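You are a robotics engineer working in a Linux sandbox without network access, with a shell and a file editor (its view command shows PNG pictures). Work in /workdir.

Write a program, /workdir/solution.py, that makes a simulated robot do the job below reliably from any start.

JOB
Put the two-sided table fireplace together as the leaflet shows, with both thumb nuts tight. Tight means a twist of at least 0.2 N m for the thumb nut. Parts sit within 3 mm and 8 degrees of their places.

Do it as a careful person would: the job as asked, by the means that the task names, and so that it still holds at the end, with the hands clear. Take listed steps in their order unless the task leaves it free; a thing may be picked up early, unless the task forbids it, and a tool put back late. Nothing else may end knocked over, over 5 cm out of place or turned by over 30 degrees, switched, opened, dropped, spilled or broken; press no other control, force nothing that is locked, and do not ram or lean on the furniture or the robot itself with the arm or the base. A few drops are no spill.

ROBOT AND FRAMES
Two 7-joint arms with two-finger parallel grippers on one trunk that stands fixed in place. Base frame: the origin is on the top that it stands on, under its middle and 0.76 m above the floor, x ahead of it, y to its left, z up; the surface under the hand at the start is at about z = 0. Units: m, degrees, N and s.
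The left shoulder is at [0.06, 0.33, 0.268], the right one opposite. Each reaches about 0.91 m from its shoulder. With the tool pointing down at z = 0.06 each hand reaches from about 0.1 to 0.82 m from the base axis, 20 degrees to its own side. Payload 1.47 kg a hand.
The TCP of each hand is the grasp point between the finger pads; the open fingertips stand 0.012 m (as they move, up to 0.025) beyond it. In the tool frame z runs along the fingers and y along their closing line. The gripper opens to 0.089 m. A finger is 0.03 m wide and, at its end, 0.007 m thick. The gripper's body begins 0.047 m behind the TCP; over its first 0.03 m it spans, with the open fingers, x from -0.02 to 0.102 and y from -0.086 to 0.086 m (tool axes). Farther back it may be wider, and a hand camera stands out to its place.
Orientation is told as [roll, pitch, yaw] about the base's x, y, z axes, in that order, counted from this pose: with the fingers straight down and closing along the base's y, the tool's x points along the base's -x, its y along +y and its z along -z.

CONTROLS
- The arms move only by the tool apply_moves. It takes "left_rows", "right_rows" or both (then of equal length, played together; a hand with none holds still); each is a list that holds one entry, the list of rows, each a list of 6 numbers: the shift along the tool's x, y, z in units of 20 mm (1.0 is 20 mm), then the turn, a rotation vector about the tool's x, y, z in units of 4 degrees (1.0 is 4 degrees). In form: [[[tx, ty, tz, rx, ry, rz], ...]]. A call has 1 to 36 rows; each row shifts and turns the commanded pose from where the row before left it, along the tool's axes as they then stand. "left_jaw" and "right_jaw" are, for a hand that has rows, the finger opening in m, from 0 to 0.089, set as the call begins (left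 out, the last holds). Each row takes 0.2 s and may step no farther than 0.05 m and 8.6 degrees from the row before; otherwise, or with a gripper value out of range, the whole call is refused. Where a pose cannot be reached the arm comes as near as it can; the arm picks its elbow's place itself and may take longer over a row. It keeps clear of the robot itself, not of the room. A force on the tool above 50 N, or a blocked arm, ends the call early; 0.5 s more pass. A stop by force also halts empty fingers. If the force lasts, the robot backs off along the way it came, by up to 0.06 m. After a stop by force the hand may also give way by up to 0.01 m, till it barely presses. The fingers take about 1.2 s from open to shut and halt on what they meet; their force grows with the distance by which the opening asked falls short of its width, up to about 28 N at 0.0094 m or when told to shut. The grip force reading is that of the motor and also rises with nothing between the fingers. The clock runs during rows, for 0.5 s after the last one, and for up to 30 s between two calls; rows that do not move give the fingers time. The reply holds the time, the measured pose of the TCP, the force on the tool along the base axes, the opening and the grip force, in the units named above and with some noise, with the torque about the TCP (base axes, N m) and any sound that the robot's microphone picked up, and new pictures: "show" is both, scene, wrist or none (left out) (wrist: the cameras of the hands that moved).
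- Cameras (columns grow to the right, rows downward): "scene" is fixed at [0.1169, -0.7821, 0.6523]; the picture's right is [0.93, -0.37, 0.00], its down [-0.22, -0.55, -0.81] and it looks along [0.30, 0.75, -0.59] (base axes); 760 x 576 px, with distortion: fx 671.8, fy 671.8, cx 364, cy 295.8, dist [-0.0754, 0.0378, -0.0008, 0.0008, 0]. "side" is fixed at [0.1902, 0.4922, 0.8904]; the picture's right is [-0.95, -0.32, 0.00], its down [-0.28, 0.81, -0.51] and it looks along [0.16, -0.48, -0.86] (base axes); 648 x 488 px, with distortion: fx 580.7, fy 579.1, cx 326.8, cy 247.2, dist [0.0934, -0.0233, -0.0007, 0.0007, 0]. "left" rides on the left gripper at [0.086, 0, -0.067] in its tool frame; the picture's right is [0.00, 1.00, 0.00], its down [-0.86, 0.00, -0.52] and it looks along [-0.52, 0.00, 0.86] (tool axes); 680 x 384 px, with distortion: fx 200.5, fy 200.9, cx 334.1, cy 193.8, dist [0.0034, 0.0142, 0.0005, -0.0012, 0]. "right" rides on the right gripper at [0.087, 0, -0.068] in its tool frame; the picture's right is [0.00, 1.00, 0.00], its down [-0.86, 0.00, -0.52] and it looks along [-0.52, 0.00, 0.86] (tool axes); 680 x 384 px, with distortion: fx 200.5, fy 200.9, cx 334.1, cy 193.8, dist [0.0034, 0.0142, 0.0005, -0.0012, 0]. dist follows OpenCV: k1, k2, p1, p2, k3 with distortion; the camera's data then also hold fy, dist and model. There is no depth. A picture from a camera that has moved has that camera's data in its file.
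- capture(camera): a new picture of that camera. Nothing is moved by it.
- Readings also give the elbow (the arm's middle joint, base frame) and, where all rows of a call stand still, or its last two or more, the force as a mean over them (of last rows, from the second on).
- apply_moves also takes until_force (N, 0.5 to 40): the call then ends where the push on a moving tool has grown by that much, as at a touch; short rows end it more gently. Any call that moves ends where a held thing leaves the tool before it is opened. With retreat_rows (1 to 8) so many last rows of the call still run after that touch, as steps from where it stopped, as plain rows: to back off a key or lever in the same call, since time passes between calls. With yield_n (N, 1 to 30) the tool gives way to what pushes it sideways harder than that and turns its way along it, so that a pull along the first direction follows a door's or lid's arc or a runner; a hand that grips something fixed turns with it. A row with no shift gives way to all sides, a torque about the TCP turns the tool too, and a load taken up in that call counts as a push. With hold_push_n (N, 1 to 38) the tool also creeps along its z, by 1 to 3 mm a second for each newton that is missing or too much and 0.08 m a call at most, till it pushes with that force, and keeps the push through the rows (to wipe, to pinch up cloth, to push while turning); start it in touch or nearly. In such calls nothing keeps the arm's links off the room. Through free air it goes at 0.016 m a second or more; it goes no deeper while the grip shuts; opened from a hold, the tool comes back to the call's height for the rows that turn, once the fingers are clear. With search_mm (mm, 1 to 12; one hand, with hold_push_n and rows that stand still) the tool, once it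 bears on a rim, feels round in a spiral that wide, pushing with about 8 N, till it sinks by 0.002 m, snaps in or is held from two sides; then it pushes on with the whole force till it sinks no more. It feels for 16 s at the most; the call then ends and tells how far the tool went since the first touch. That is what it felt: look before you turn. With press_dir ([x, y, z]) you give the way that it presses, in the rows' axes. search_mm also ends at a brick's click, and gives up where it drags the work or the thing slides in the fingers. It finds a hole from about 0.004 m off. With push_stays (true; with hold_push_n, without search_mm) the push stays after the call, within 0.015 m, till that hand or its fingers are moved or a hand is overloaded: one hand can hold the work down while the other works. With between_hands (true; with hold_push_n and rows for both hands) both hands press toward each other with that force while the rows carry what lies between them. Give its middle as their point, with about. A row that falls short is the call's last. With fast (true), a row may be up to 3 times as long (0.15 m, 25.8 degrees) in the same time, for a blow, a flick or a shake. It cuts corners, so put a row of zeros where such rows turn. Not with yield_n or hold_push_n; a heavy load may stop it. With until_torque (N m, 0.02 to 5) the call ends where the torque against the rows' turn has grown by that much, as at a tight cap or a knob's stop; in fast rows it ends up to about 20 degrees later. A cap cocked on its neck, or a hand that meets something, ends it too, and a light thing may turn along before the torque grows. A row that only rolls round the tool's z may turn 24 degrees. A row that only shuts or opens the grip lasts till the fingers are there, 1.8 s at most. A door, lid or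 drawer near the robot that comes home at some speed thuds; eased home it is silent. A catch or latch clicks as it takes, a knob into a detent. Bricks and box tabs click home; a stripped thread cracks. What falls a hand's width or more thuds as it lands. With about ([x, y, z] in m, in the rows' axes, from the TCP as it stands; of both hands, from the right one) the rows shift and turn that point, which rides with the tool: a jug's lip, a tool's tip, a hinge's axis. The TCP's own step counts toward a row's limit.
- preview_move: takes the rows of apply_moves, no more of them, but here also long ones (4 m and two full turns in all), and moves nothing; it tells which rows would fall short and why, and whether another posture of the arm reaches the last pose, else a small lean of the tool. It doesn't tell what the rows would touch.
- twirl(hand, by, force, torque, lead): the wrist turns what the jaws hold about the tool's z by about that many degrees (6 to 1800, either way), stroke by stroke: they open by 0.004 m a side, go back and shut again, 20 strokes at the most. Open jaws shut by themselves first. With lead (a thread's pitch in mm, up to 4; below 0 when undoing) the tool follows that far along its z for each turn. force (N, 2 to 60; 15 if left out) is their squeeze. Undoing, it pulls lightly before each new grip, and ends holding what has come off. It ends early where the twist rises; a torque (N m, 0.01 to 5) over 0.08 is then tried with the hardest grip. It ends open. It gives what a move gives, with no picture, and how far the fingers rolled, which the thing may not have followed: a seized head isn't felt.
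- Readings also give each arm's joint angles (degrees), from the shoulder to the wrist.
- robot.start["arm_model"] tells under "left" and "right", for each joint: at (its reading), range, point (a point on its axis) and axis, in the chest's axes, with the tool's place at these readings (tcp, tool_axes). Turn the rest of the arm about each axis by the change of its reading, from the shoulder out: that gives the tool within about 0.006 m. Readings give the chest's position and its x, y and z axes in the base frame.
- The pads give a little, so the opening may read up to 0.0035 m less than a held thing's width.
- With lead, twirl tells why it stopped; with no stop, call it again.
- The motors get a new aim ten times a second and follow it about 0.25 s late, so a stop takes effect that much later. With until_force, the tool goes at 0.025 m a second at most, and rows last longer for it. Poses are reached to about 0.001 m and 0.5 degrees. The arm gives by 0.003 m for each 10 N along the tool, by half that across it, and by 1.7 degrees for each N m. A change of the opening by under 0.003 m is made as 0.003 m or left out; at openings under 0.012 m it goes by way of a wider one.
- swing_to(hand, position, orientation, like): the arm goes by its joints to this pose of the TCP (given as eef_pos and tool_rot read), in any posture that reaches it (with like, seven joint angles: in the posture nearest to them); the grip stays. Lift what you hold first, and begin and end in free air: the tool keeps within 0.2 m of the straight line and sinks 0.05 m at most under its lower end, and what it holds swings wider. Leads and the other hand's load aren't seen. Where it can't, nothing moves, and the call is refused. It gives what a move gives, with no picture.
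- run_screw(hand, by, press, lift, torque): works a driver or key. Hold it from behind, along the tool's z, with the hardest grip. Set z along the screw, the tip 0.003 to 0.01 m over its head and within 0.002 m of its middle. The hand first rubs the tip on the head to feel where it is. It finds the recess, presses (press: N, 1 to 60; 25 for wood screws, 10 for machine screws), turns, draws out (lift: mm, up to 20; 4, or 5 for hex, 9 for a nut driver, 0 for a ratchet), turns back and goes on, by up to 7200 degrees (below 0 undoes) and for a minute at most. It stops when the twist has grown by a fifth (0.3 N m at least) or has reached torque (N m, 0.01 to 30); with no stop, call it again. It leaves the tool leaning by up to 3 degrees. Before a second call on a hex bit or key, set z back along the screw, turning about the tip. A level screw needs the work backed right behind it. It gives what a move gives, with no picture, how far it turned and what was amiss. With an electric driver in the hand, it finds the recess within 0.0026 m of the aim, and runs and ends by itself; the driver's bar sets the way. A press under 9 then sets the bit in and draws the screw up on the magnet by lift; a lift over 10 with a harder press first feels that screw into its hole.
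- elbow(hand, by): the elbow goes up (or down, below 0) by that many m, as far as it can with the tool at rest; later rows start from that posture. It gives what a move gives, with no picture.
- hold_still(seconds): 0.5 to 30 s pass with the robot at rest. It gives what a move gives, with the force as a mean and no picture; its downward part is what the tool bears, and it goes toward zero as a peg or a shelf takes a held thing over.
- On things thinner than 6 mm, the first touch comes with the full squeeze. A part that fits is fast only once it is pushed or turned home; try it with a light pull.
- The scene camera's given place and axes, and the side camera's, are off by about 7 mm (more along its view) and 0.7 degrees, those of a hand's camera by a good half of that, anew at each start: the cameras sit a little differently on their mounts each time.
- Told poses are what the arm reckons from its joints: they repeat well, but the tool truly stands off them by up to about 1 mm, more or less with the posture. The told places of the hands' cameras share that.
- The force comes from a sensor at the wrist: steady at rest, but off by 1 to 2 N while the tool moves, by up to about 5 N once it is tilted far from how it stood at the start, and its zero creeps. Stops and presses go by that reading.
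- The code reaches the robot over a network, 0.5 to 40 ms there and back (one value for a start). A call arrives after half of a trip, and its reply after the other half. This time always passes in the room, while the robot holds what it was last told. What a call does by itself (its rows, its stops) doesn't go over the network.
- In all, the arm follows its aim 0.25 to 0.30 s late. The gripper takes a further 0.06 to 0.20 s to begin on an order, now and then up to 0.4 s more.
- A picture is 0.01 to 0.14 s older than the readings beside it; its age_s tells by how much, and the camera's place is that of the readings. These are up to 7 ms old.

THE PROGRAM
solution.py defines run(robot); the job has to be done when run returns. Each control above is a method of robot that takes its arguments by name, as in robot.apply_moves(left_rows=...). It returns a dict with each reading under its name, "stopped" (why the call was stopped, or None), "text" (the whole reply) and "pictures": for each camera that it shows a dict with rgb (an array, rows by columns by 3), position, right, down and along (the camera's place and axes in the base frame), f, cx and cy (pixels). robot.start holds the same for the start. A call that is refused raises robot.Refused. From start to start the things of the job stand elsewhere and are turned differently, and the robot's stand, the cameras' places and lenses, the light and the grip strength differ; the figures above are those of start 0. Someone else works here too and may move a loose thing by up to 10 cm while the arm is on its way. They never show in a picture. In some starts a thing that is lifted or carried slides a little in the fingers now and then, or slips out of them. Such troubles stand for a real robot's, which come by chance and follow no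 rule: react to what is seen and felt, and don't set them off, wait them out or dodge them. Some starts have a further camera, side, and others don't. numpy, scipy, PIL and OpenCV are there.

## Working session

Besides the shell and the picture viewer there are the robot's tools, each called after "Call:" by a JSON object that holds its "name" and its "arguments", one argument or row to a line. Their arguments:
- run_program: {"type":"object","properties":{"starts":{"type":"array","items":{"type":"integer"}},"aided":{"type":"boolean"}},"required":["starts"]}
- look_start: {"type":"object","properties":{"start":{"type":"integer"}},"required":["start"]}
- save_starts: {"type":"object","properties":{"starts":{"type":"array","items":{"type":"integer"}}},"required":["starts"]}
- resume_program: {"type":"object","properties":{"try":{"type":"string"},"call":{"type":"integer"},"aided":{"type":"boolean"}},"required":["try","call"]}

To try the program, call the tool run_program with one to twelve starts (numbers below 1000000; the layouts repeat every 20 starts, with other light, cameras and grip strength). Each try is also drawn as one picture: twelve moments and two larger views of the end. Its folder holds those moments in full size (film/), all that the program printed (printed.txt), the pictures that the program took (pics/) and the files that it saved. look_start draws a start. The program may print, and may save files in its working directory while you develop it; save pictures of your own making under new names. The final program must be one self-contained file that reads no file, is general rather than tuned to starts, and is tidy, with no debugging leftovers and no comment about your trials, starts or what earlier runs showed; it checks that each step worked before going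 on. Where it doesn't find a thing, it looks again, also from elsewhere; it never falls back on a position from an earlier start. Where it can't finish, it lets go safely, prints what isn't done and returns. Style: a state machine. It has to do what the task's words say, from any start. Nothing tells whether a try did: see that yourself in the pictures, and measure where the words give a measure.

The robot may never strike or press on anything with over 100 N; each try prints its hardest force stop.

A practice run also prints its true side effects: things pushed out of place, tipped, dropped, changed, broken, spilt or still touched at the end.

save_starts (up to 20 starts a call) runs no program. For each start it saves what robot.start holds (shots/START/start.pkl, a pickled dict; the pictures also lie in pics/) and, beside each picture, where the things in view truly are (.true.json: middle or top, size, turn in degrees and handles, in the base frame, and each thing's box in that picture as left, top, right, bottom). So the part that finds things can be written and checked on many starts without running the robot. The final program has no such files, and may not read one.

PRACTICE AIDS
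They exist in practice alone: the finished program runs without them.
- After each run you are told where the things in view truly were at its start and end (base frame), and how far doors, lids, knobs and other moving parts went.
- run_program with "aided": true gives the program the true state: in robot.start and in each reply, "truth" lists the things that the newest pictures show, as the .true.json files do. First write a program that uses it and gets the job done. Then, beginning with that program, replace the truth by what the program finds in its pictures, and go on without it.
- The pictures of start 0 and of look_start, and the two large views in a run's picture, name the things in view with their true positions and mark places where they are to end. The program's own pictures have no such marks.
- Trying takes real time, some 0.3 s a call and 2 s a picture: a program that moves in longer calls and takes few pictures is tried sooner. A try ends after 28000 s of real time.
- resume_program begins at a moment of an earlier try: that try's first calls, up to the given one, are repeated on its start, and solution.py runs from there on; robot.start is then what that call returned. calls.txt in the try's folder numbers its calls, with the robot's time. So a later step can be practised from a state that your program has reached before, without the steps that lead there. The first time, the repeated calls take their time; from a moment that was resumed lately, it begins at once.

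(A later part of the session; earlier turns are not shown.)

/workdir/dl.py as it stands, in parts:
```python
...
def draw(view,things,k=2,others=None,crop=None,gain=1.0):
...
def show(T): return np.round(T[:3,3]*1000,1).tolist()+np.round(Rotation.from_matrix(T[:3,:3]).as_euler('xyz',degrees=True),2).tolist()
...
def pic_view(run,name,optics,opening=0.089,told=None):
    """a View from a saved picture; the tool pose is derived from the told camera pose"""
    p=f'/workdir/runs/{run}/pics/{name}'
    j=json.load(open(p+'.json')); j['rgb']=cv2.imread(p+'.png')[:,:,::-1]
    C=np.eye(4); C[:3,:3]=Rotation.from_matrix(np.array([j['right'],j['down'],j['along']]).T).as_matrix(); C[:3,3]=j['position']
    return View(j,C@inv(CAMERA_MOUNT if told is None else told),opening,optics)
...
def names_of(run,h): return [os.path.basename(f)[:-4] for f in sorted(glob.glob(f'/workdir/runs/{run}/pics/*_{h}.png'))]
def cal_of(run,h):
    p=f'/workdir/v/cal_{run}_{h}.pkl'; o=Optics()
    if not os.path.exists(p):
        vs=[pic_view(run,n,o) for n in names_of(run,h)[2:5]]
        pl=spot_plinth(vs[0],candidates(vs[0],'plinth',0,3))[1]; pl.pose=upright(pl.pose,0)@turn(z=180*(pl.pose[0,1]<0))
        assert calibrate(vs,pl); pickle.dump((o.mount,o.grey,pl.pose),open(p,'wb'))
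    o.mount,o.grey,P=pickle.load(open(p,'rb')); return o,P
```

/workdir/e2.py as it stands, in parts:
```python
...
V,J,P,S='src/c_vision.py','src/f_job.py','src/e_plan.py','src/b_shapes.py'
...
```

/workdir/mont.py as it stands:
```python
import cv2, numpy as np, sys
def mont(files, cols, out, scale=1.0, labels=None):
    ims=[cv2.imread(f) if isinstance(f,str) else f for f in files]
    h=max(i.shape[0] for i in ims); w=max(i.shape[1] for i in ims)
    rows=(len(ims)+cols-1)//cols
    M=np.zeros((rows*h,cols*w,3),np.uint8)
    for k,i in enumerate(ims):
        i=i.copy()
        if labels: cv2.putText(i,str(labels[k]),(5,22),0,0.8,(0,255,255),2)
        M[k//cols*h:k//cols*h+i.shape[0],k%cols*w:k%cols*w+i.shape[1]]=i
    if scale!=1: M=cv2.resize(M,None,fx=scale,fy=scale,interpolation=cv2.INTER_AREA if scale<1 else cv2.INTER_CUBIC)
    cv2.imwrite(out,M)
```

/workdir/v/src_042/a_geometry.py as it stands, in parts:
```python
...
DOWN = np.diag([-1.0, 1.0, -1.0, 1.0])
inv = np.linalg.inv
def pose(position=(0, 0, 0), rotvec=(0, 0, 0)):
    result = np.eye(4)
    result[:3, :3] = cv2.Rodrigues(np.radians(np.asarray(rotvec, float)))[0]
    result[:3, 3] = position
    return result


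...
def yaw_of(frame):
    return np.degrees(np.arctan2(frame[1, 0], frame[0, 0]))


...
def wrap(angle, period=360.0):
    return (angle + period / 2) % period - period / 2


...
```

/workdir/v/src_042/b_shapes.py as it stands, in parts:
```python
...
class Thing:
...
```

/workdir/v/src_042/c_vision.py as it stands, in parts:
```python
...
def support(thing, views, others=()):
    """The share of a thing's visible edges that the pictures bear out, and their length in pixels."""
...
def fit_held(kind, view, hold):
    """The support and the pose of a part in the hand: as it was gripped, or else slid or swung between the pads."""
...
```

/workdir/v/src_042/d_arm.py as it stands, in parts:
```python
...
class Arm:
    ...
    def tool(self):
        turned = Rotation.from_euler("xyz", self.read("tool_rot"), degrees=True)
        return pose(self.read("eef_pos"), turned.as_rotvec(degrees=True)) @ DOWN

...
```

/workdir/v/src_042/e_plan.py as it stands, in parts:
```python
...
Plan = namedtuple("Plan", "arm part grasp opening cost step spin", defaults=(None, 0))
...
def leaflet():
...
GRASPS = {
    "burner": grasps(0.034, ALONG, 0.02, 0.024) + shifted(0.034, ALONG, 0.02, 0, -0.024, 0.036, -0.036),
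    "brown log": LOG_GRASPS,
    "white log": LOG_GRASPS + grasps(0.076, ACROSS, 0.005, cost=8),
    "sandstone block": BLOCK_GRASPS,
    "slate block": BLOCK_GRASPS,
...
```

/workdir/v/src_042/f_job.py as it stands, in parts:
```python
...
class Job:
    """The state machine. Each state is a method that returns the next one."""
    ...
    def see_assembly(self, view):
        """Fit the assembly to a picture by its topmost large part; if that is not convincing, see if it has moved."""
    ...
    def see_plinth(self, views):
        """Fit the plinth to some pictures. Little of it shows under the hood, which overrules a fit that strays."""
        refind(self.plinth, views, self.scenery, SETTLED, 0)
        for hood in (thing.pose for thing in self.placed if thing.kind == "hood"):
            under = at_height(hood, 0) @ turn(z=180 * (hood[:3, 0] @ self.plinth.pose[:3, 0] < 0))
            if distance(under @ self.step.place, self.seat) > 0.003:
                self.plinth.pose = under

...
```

Call:
{"name": "run_program", "arguments": {
  "starts": [45,46,48]
}}

```text
start 45: the program ran to its end; ended at 1247 s after 570 calls; force stops 0; side effects: none; picture: runs/042_start45/film.png
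truly, at the start (base frame, m): burner middle [0.422, 0.192, 0.035], turned 79.0 degrees; brown log middle [0.477, 0.173, 0.014], turned -92.0 degrees; white log middle [0.295, -0.27, 0.014], turned 0.0 degrees; sandstone block middle [0.221, 0.223, 0.023], turned -2.0 degrees; sandstone block middle [0.36, 0.126, 0.023], turned -1.0 degrees; slate block middle [0.22, 0.127, 0.023], turned 0.0 degrees; slate block middle [0.291, 0.222, 0.023], turned 1.0 degrees; sandstone block middle [0.361, 0.222, 0.023], turned 2.0 degrees; sandstone block middle [0.293, 0.145, 0.023], turned -101.0 degrees; glass pane middle [0.465, -0.265, 0.066], turned 0.0 degrees; glass pane middle [0.465, -0.307, 0.066], turned 0.0 degrees; fireplace hood middle [0.39, -0.405, 0.029], turned 0.0 degrees; thumb nut middle [0.262, -0.319, 0.013], turned 90.0 degrees; thumb nut middle [0.363, -0.315, 0.013], turned 154.0 degrees; kettle lid middle [0.534, 0.396, 0.215], turned to -0.0 degrees (shut 0.0, open 82.0); fireplace parts tray middle [0.351, 0.174, 0.006], turned -90.0 degrees
truly, at the end (base frame, m): burner middle [0.419, -0.085, 0.05], turned 90.0 degrees; brown log middle [0.419, -0.085, 0.059], turned -90.0 degrees; white log middle [0.42, -0.085, 0.077], turned -90.0 degrees; sandstone block middle [0.419, 0.015, 0.126], turned -90.0 degrees; sandstone block middle [0.42, -0.185, 0.126], turned 90.0 degrees; slate block middle [0.42, -0.185, 0.09], turned 90.0 degrees; slate block middle [0.42, 0.015, 0.09], turned 90.0 degrees; sandstone block middle [0.42, -0.185, 0.054], turned 90.0 degrees; sandstone block middle [0.419, 0.015, 0.054], turned -90.0 degrees; glass pane middle [0.38, -0.085, 0.081], turned 90.0 degrees; glass pane middle [0.459, -0.085, 0.081], turned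 90.0 degrees; fireplace hood middle [0.42, -0.085, 0.168], turned -90.0 degrees; thumb nut middle [0.42, 0.015, 0.156], turned -117.0 degrees; thumb nut middle [0.42, -0.185, 0.156], turned -106.0 degrees; kettle lid middle [0.534, 0.396, 0.215], turned to -0.0 degrees (shut 0.0, open 82.0); water jug middle [0.29, 0.47, 0.105], turned 110.0 degrees
truly, parts that move: kettle lid turns from 0 (shut) to 82 (open) degrees: -0 at the start, -0 to -0 on the way, -0 at the end
enter: the hood does not go in
The fireplace is put together and both nuts are tight.

start 46: the program ran to its end; ended at 1228 s after 535 calls; force stops 0; side effects: none; picture: runs/042_start46/film.png
truly, at the start (base frame, m): burner middle [0.45, 0.251, 0.035], turned -90.0 degrees; brown log middle [0.497, 0.278, 0.014], turned -92.0 degrees; white log middle [0.295, -0.17, 0.014], turned 0.0 degrees; sandstone block middle [0.241, 0.328, 0.023], turned -2.0 degrees; sandstone block middle [0.38, 0.231, 0.023], turned -1.0 degrees; slate block middle [0.239, 0.214, 0.023], turned -176.0 degrees; slate block middle [0.311, 0.328, 0.023], turned 1.0 degrees; sandstone block middle [0.381, 0.327, 0.023], turned 2.0 degrees; sandstone block middle [0.31, 0.232, 0.023], turned 3.0 degrees; glass pane middle [0.465, -0.165, 0.066], turned 0.0 degrees; glass pane middle [0.465, -0.207, 0.066], turned 0.0 degrees; fireplace hood middle [0.39, -0.305, 0.029], turned 0.0 degrees; thumb nut middle [0.262, -0.219, 0.013], turned 90.0 degrees; thumb nut middle [0.332, -0.219, 0.013], turned 90.0 degrees; fireplace plinth middle [0.42, 0.015, 0.078], turned -90.0 degrees; kettle lid middle [0.534, 0.496, 0.215], turned to -0.0 degrees (shut 0.0, open 82.0)
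truly, at the end (base frame, m): burner middle [0.42, 0.015, 0.05], turned -90.0 degrees; brown log middle [0.42, 0.016, 0.059], turned -90.0 degrees; white log middle [0.42, 0.015, 0.077], turned 90.0 degrees; sandstone block middle [0.42, 0.115, 0.126], turned 90.0 degrees; sandstone block middle [0.42, 0.115, 0.054], turned 91.0 degrees; slate block middle [0.42, 0.116, 0.09], turned -90.0 degrees; slate block middle [0.42, -0.085, 0.09], turned 90.0 degrees; sandstone block middle [0.42, -0.085, 0.126], turned 90.0 degrees; sandstone block middle [0.42, -0.085, 0.054], turned 90.0 degrees; glass pane middle [0.38, 0.015, 0.081], turned -90.0 degrees; glass pane middle [0.46, 0.016, 0.081], turned -90.0 degrees; fireplace hood middle [0.419, 0.014, 0.168], turned -90.0 degrees; thumb nut middle [0.42, -0.085, 0.156], turned 173.0 degrees; thumb nut middle [0.42, 0.115, 0.156], turned 177.0 degrees; kettle lid middle [0.534, 0.496, 0.215], turned to -0.0 degrees (shut 0.0, open 82.0); water jug middle [0.29, 0.57, 0.105], turned 110.0 degrees
truly, parts that move: kettle lid turns from 0 (shut) to 82 (open) degrees: -0 at the start, -0 to -0 on the way, -0 at the end
The fireplace is put together and both nuts are tight.

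start 48: the program ran to its end; ended at 1414 s after 554 calls; force stops 0; side effects: none; picture: runs/042_start48/film.png
truly, at the start (base frame, m): burner middle [0.462, 0.169, 0.035], turned -102.0 degrees; brown log middle [0.516, 0.183, 0.014], turned -92.0 degrees; white log middle [0.293, -0.272, 0.014], turned -2.0 degrees; sandstone block middle [0.26, 0.231, 0.023], turned -2.0 degrees; sandstone block middle [0.4, 0.135, 0.023], turned -1.0 degrees; slate block middle [0.26, 0.135, 0.023], turned 0.0 degrees; slate block middle [0.33, 0.231, 0.023], turned 1.0 degrees; sandstone block middle [0.4, 0.231, 0.023], turned 2.0 degrees; sandstone block middle [0.33, 0.135, 0.023], turned 3.0 degrees; glass pane middle [0.463, -0.274, 0.066], turned -2.0 degrees; glass pane middle [0.462, -0.316, 0.066], turned -2.0 degrees; fireplace hood middle [0.383, -0.41, 0.029], turned -2.0 degrees; thumb nut middle [0.258, -0.319, 0.013], turned 88.0 degrees; thumb nut middle [0.328, -0.322, 0.013], turned 88.0 degrees; fireplace plinth middle [0.42, -0.085, 0.078], turned -90.0 degrees; leaflet middle [0.665, -0.097, 0.133], turned -91.0 degrees
truly, at the end (base frame, m): burner middle [0.42, -0.085, 0.05], turned -90.0 degrees; brown log middle [0.42, -0.085, 0.059], turned 90.0 degrees; white log middle [0.42, -0.085, 0.077], turned -90.0 degrees; sandstone block middle [0.42, 0.015, 0.126], turned 90.0 degrees; sandstone block middle [0.42, 0.015, 0.054], turned 90.0 degrees; slate block middle [0.42, -0.185, 0.09], turned 90.0 degrees; slate block middle [0.42, 0.015, 0.09], turned 90.0 degrees; sandstone block middle [0.42, -0.185, 0.054], turned 90.0 degrees; sandstone block middle [0.42, -0.185, 0.126], turned 90.0 degrees; glass pane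 middle [0.38, -0.084, 0.081], turned 90.0 degrees; glass pane middle [0.46, -0.084, 0.081], turned 90.0 degrees; fireplace hood middle [0.421, -0.086, 0.168], turned -90.0 degrees; thumb nut middle [0.42, 0.015, 0.156], turned 176.0 degrees; thumb nut middle [0.42, -0.185, 0.156], turned 158.0 degrees; kettle lid middle [0.534, 0.396, 0.215], turned to -0.0 degrees (shut 0.0, open 82.0); water jug middle [0.29, 0.47, 0.105], turned 110.0 degrees
truly, parts that move: kettle lid turns from 0 (shut) to 82 (open) degrees: -0 at the start, -0 to -0 on the way, -0 at the end
approach: the brown log is not where it was seen
The fireplace is put together and both nuts are tight.
```

```bash
cd /workdir; cmp solution.py v/final_042.py; ls runs/042_start45; cat runs/042_start45/printed.txt; grep -n "" runs/042_start45/calls.txt | sed -n '400,520p' | cut -c1-170
```

```text
calls.txt
film
film.png
pics
printed.txt
solution.py
enter: the hood does not go in
The fireplace is put together and both nuts are tight.
400:400 692.0 s apply_moves
401:401 699.3 s apply_moves
402:402 700.4 s hold_still
403:403 700.4 s capture
404:404 701.3 s apply_moves
405:405 702.2 s apply_moves
406:406 706.6 s apply_moves
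407:407 709.3 s apply_moves
408:408 712.8 s apply_moves
409:409 713.6 s apply_moves
410:410 714.5 s apply_moves
411:411 716.2 s apply_moves
412:412 719.0 s apply_moves
413:413 722.1 s apply_moves
414:414 723.1 s hold_still
415:415 723.1 s capture
416:416 725.3 s apply_moves
417:417 726.0 s apply_moves
418:418 727.0 s hold_still
419:419 727.1 s capture
420:420 729.0 s swing_to
421:421 730.0 s hold_still
422:422 730.0 s capture
423:423 731.4 s apply_moves
424:424 737.9 s apply_moves
425:425 738.9 s hold_still
426:426 738.9 s capture
427:427 740.0 s apply_moves
428:428 742.5 s apply_moves
429:429 743.8 s apply_moves
430:430 745.2 s apply_moves
431:431 746.5 s apply_moves
432:432 750.0 s swing_to
433:433 751.0 s hold_still
434:434 751.1 s capture
435:435 754.5 s apply_moves
436:436 756.0 s apply_moves
437:437 757.1 s hold_still
438:438 757.1 s capture
439:439 759.0 s apply_moves
440:440 760.0 s apply_moves
441:441 762.6 s apply_moves
442:442 763.8 s apply_moves
443:443 764.7 s apply_moves
444:444 766.2 s apply_moves
445:445 767.3 s apply_moves
446:446 768.3 s apply_moves
447:447 769.8 s apply_moves
448:448 770.9 s apply_moves
449:449 771.9 s apply_moves
450:450 773.4 s apply_moves
451:451 774.5 s apply_moves
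452:452 775.5 s apply_moves
453:453 777.0 s apply_moves
454:454 778.1 s apply_moves
455:455 779.1 s apply_moves
456:456 780.7 s apply_moves
457:457 781.8 s apply_moves
458:458 782.8 s apply_moves
459:459 784.2 s apply_moves
460:460 785.3 s apply_moves
461:461 786.3 s apply_moves
462:462 787.8 s apply_moves
463:463 788.9 s apply_moves
464:464 789.8 s apply_moves
465:465 791.3 s apply_moves
466:466 792.5 s apply_moves
467:467 793.4 s apply_moves
468:468 795.0 s apply_moves
469:469 796.1 s apply_moves
470:470 797.1 s apply_moves
471:471 799.0 s apply_moves
472:472 800.1 s apply_moves
473:473 801.1 s apply_moves
474:474 802.6 s apply_moves
475:475 803.8 s apply_moves
476:476 805.7 s apply_moves
477:477 806.7 s swing_to
478:478 807.7 s hold_still
479:479 807.7 s capture
480:480 810.9 s apply_moves
481:481 812.2 s apply_moves
482:482 813.2 s hold_still
483:483 813.2 s capture
484:484 815.3 s apply_moves
485:485 816.2 s apply_moves
486:486 820.6 s apply_moves
487:487 822.8 s apply_moves
488:488 823.7 s apply_moves
489:489 825.9 s apply_moves
490:490 826.6 s apply_moves
491:491 827.6 s hold_still
492:492 827.6 s capture
493:493 830.7 s swing_to
494:494 831.7 s hold_still
495:495 831.8 s capture
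496:496 833.1 s apply_moves
497:497 841.0 s apply_moves
498:498 842.0 s hold_still
499:499 842.0 s capture
500:500 843.0 s apply_moves
501:501 845.0 s apply_moves
502:502 846.3 s apply_moves
503:503 847.9 s apply_moves
504:504 849.4 s apply_moves
505:505 852.2 s swing_to
506:506 853.2 s hold_still
507:507 853.3 s capture
508:508 854.8 s apply_moves
509:509 858.1 s apply_moves
510:510 859.1 s hold_still
511:511 859.1 s capture
512:512 860.2 s apply_moves
513:513 864.9 s apply_moves
514:514 866.3 s apply_moves
515:515 867.3 s apply_moves
516:516 868.8 s apply_moves
517:517 870.0 s apply_moves
518:518 870.7 s apply_moves
519:519 871.6 s apply_moves
520:520 936.3 s twirl
```

View /workdir/runs/042_start45/film.png

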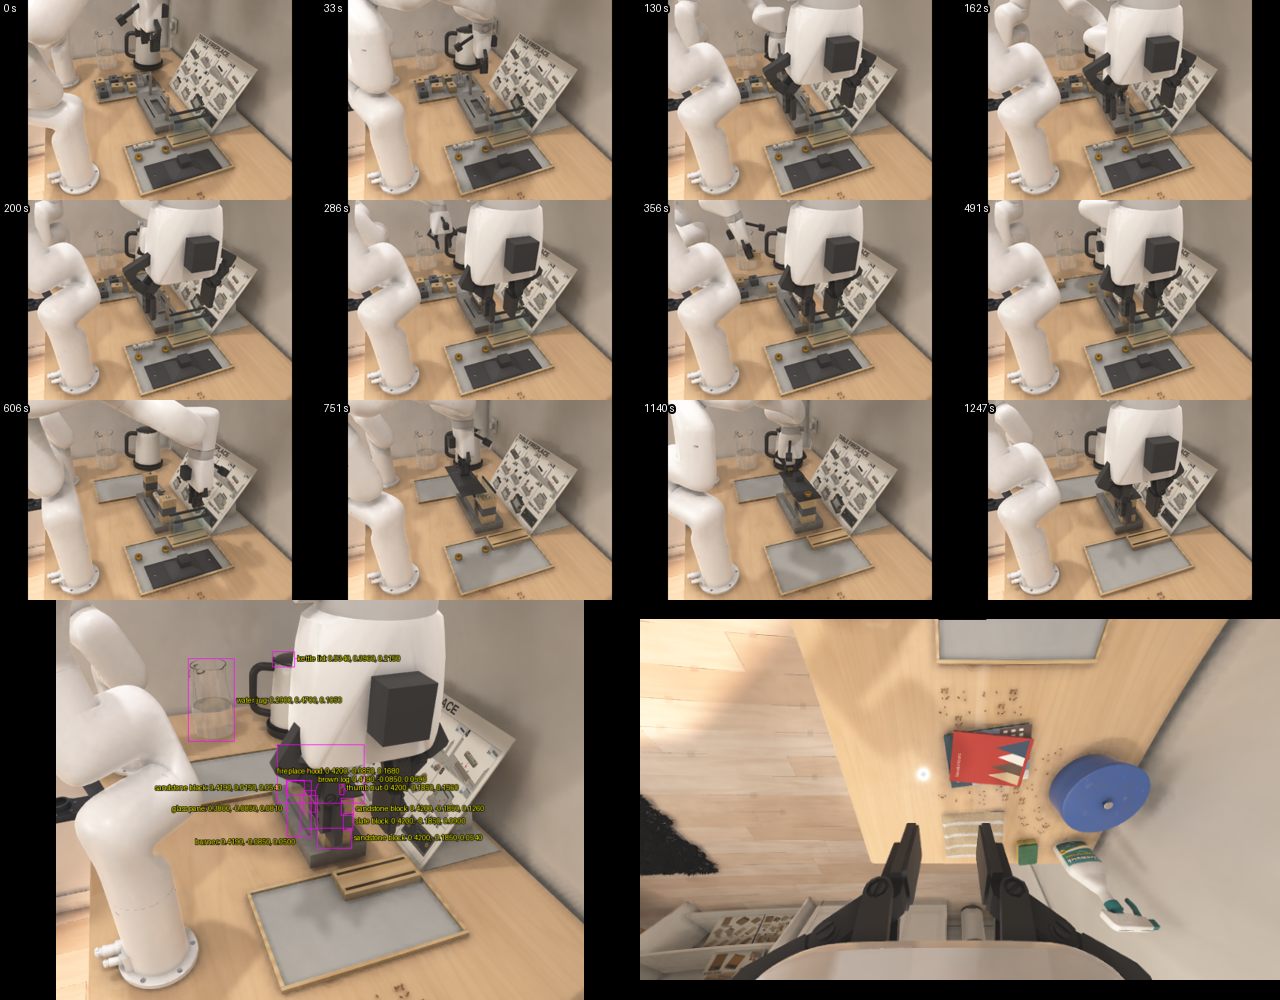

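```bash
cd /workdir && cat > t76.py <<'E'
from dl import *
run='042_start45'; h='right'
caps=[int(l.split()[0]) for l in open(f'runs/{run}/calls.txt') if 'capture' in l]
ns=sorted([n for n in names_of(run,'left')+names_of(run,'right') if not n.startswith('000')],key=lambda n:int(n.split('_')[0]))
print(len(caps),len(ns)); M=dict(zip(caps,ns))
o,P=cal_of(run,h); print(show(P)); S=leaflet(); st=11; ims=[]
for a,b in ((434,438),(479,483)):
    vs=[pic_view(run,M[i],o,.036) for i in (a,b)]
    g=min(GRASPS['hood'],key=lambda g:abs(wrap(yaw_of(vs[1].tool@inv(g.hold))-yaw_of(P))))
    hold=g.hold; H=[]
    for v in vs:
        mk,f=fit_held('hood',v,hold); hold=inv(f)@v.tool; H.append(f); print(M[a],'held',round(mk,2),show(inv(v.tool@inv(g.hold))@f),'tool',show(inv(P)@v.tool@DOWN),'hood',show(inv(P)@f))
    j=Job.__new__(Job); j.plinth=Thing('plinth',P); j.steps=S; j.placed=[Thing(s.kind,j.plinth.pose@s.place) for s in S[:st]]
    part=Thing('hood',H[0]); j.loose=[part]; j.plan=Plan(None,part,None,0,0,S[st],0)
    j.see_assembly(vs[0]); print(' A',show(inv(P)@j.plinth.pose),support(j.plinth,vs[:1],j.scenery)); j.see_plinth(vs[:1]); print(' B',show(inv(P)@j.plinth.pose))
    ims.append(draw(vs[0],[j.plinth,part],2,j.scenery))
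    part.pose=H[1]; j.see_plinth(vs); print(' C',show(inv(P)@j.plinth.pose),[support(j.plinth,[v],j.scenery) for v in vs])
    ims.append(draw(vs[1],[j.plinth,part],2,j.scenery))
v=pic_view(run,M[492],o,.044); print('verify tool',show(inv(P)@v.tool@DOWN))
cv2.imwrite('v/a.png',np.vstack(ims[:2]))
E
python t76.py
```

```text
87 87
[420.6, -85.8, 0.0, 0.0, 0.0, -89.79]
476_right held 0.74 [-0.1, -0.3, 1.4, 0.27, -0.05, 0.13] tool [-1.3, -59.7, 235.4, 0.27, 0.07, -90.2] hood [-1.2, -60.0, 180.7, 0.34, -0.33, -0.07]
476_right held 0.62 [-0.1, -0.3, 1.4, 0.18, -0.05, 0.23] tool [-0.1, 1.4, 219.3, 0.13, -0.43, -90.27] hood [-0.0, 0.7, 164.6, -0.26, -0.17, -0.04]
 A [0.4, 0.5, -0.0, 0.0, 0.0, -0.03] (np.float64(0.5282209470988714), np.float64(868.0993454832951))
 B [0.4, 0.5, -0.0, 0.0, -0.0, 0.04]
 C [15.5, 4.0, -0.0, -0.0, -0.0, 0.01] [(np.float64(0.0), np.float64(0.0)), (np.float64(0.5305723056615075), np.float64(431.1715547443509))]
522_right held 0.74 [0.2, -0.5, 1.7, -0.22, -0.08, 0.16] tool [-0.2, -55.5, 234.1, 0.12, -0.44, -90.27] hood [0.1, -56.4, 179.7, -0.65, -0.19, -0.11]
522_right held 0.64 [0.2, -0.5, 1.7, -0.28, -0.11, 0.21] tool [0.0, 1.0, 218.9, -0.1, 0.21, -90.16] hood [0.1, 0.7, 164.5, -0.07, -0.01, 0.05]
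 A [0.7, 0.5, -0.0, 0.0, 0.0, 0.08] (np.float64(0.5990211877615752), np.float64(720.5449319287986))
 B [0.8, 0.6, -0.0, 0.0, 0.0, 0.12]
 C [0.7, 0.4, -0.0, 0.0, 0.0, -0.11] [(np.float64(0.0), np.float64(0.0)), (np.float64(0.515575763538717), np.float64(374.6640495649356))]
verify tool [0.3, 0.3, 240.8, 0.02, 0.24, -90.15]
```

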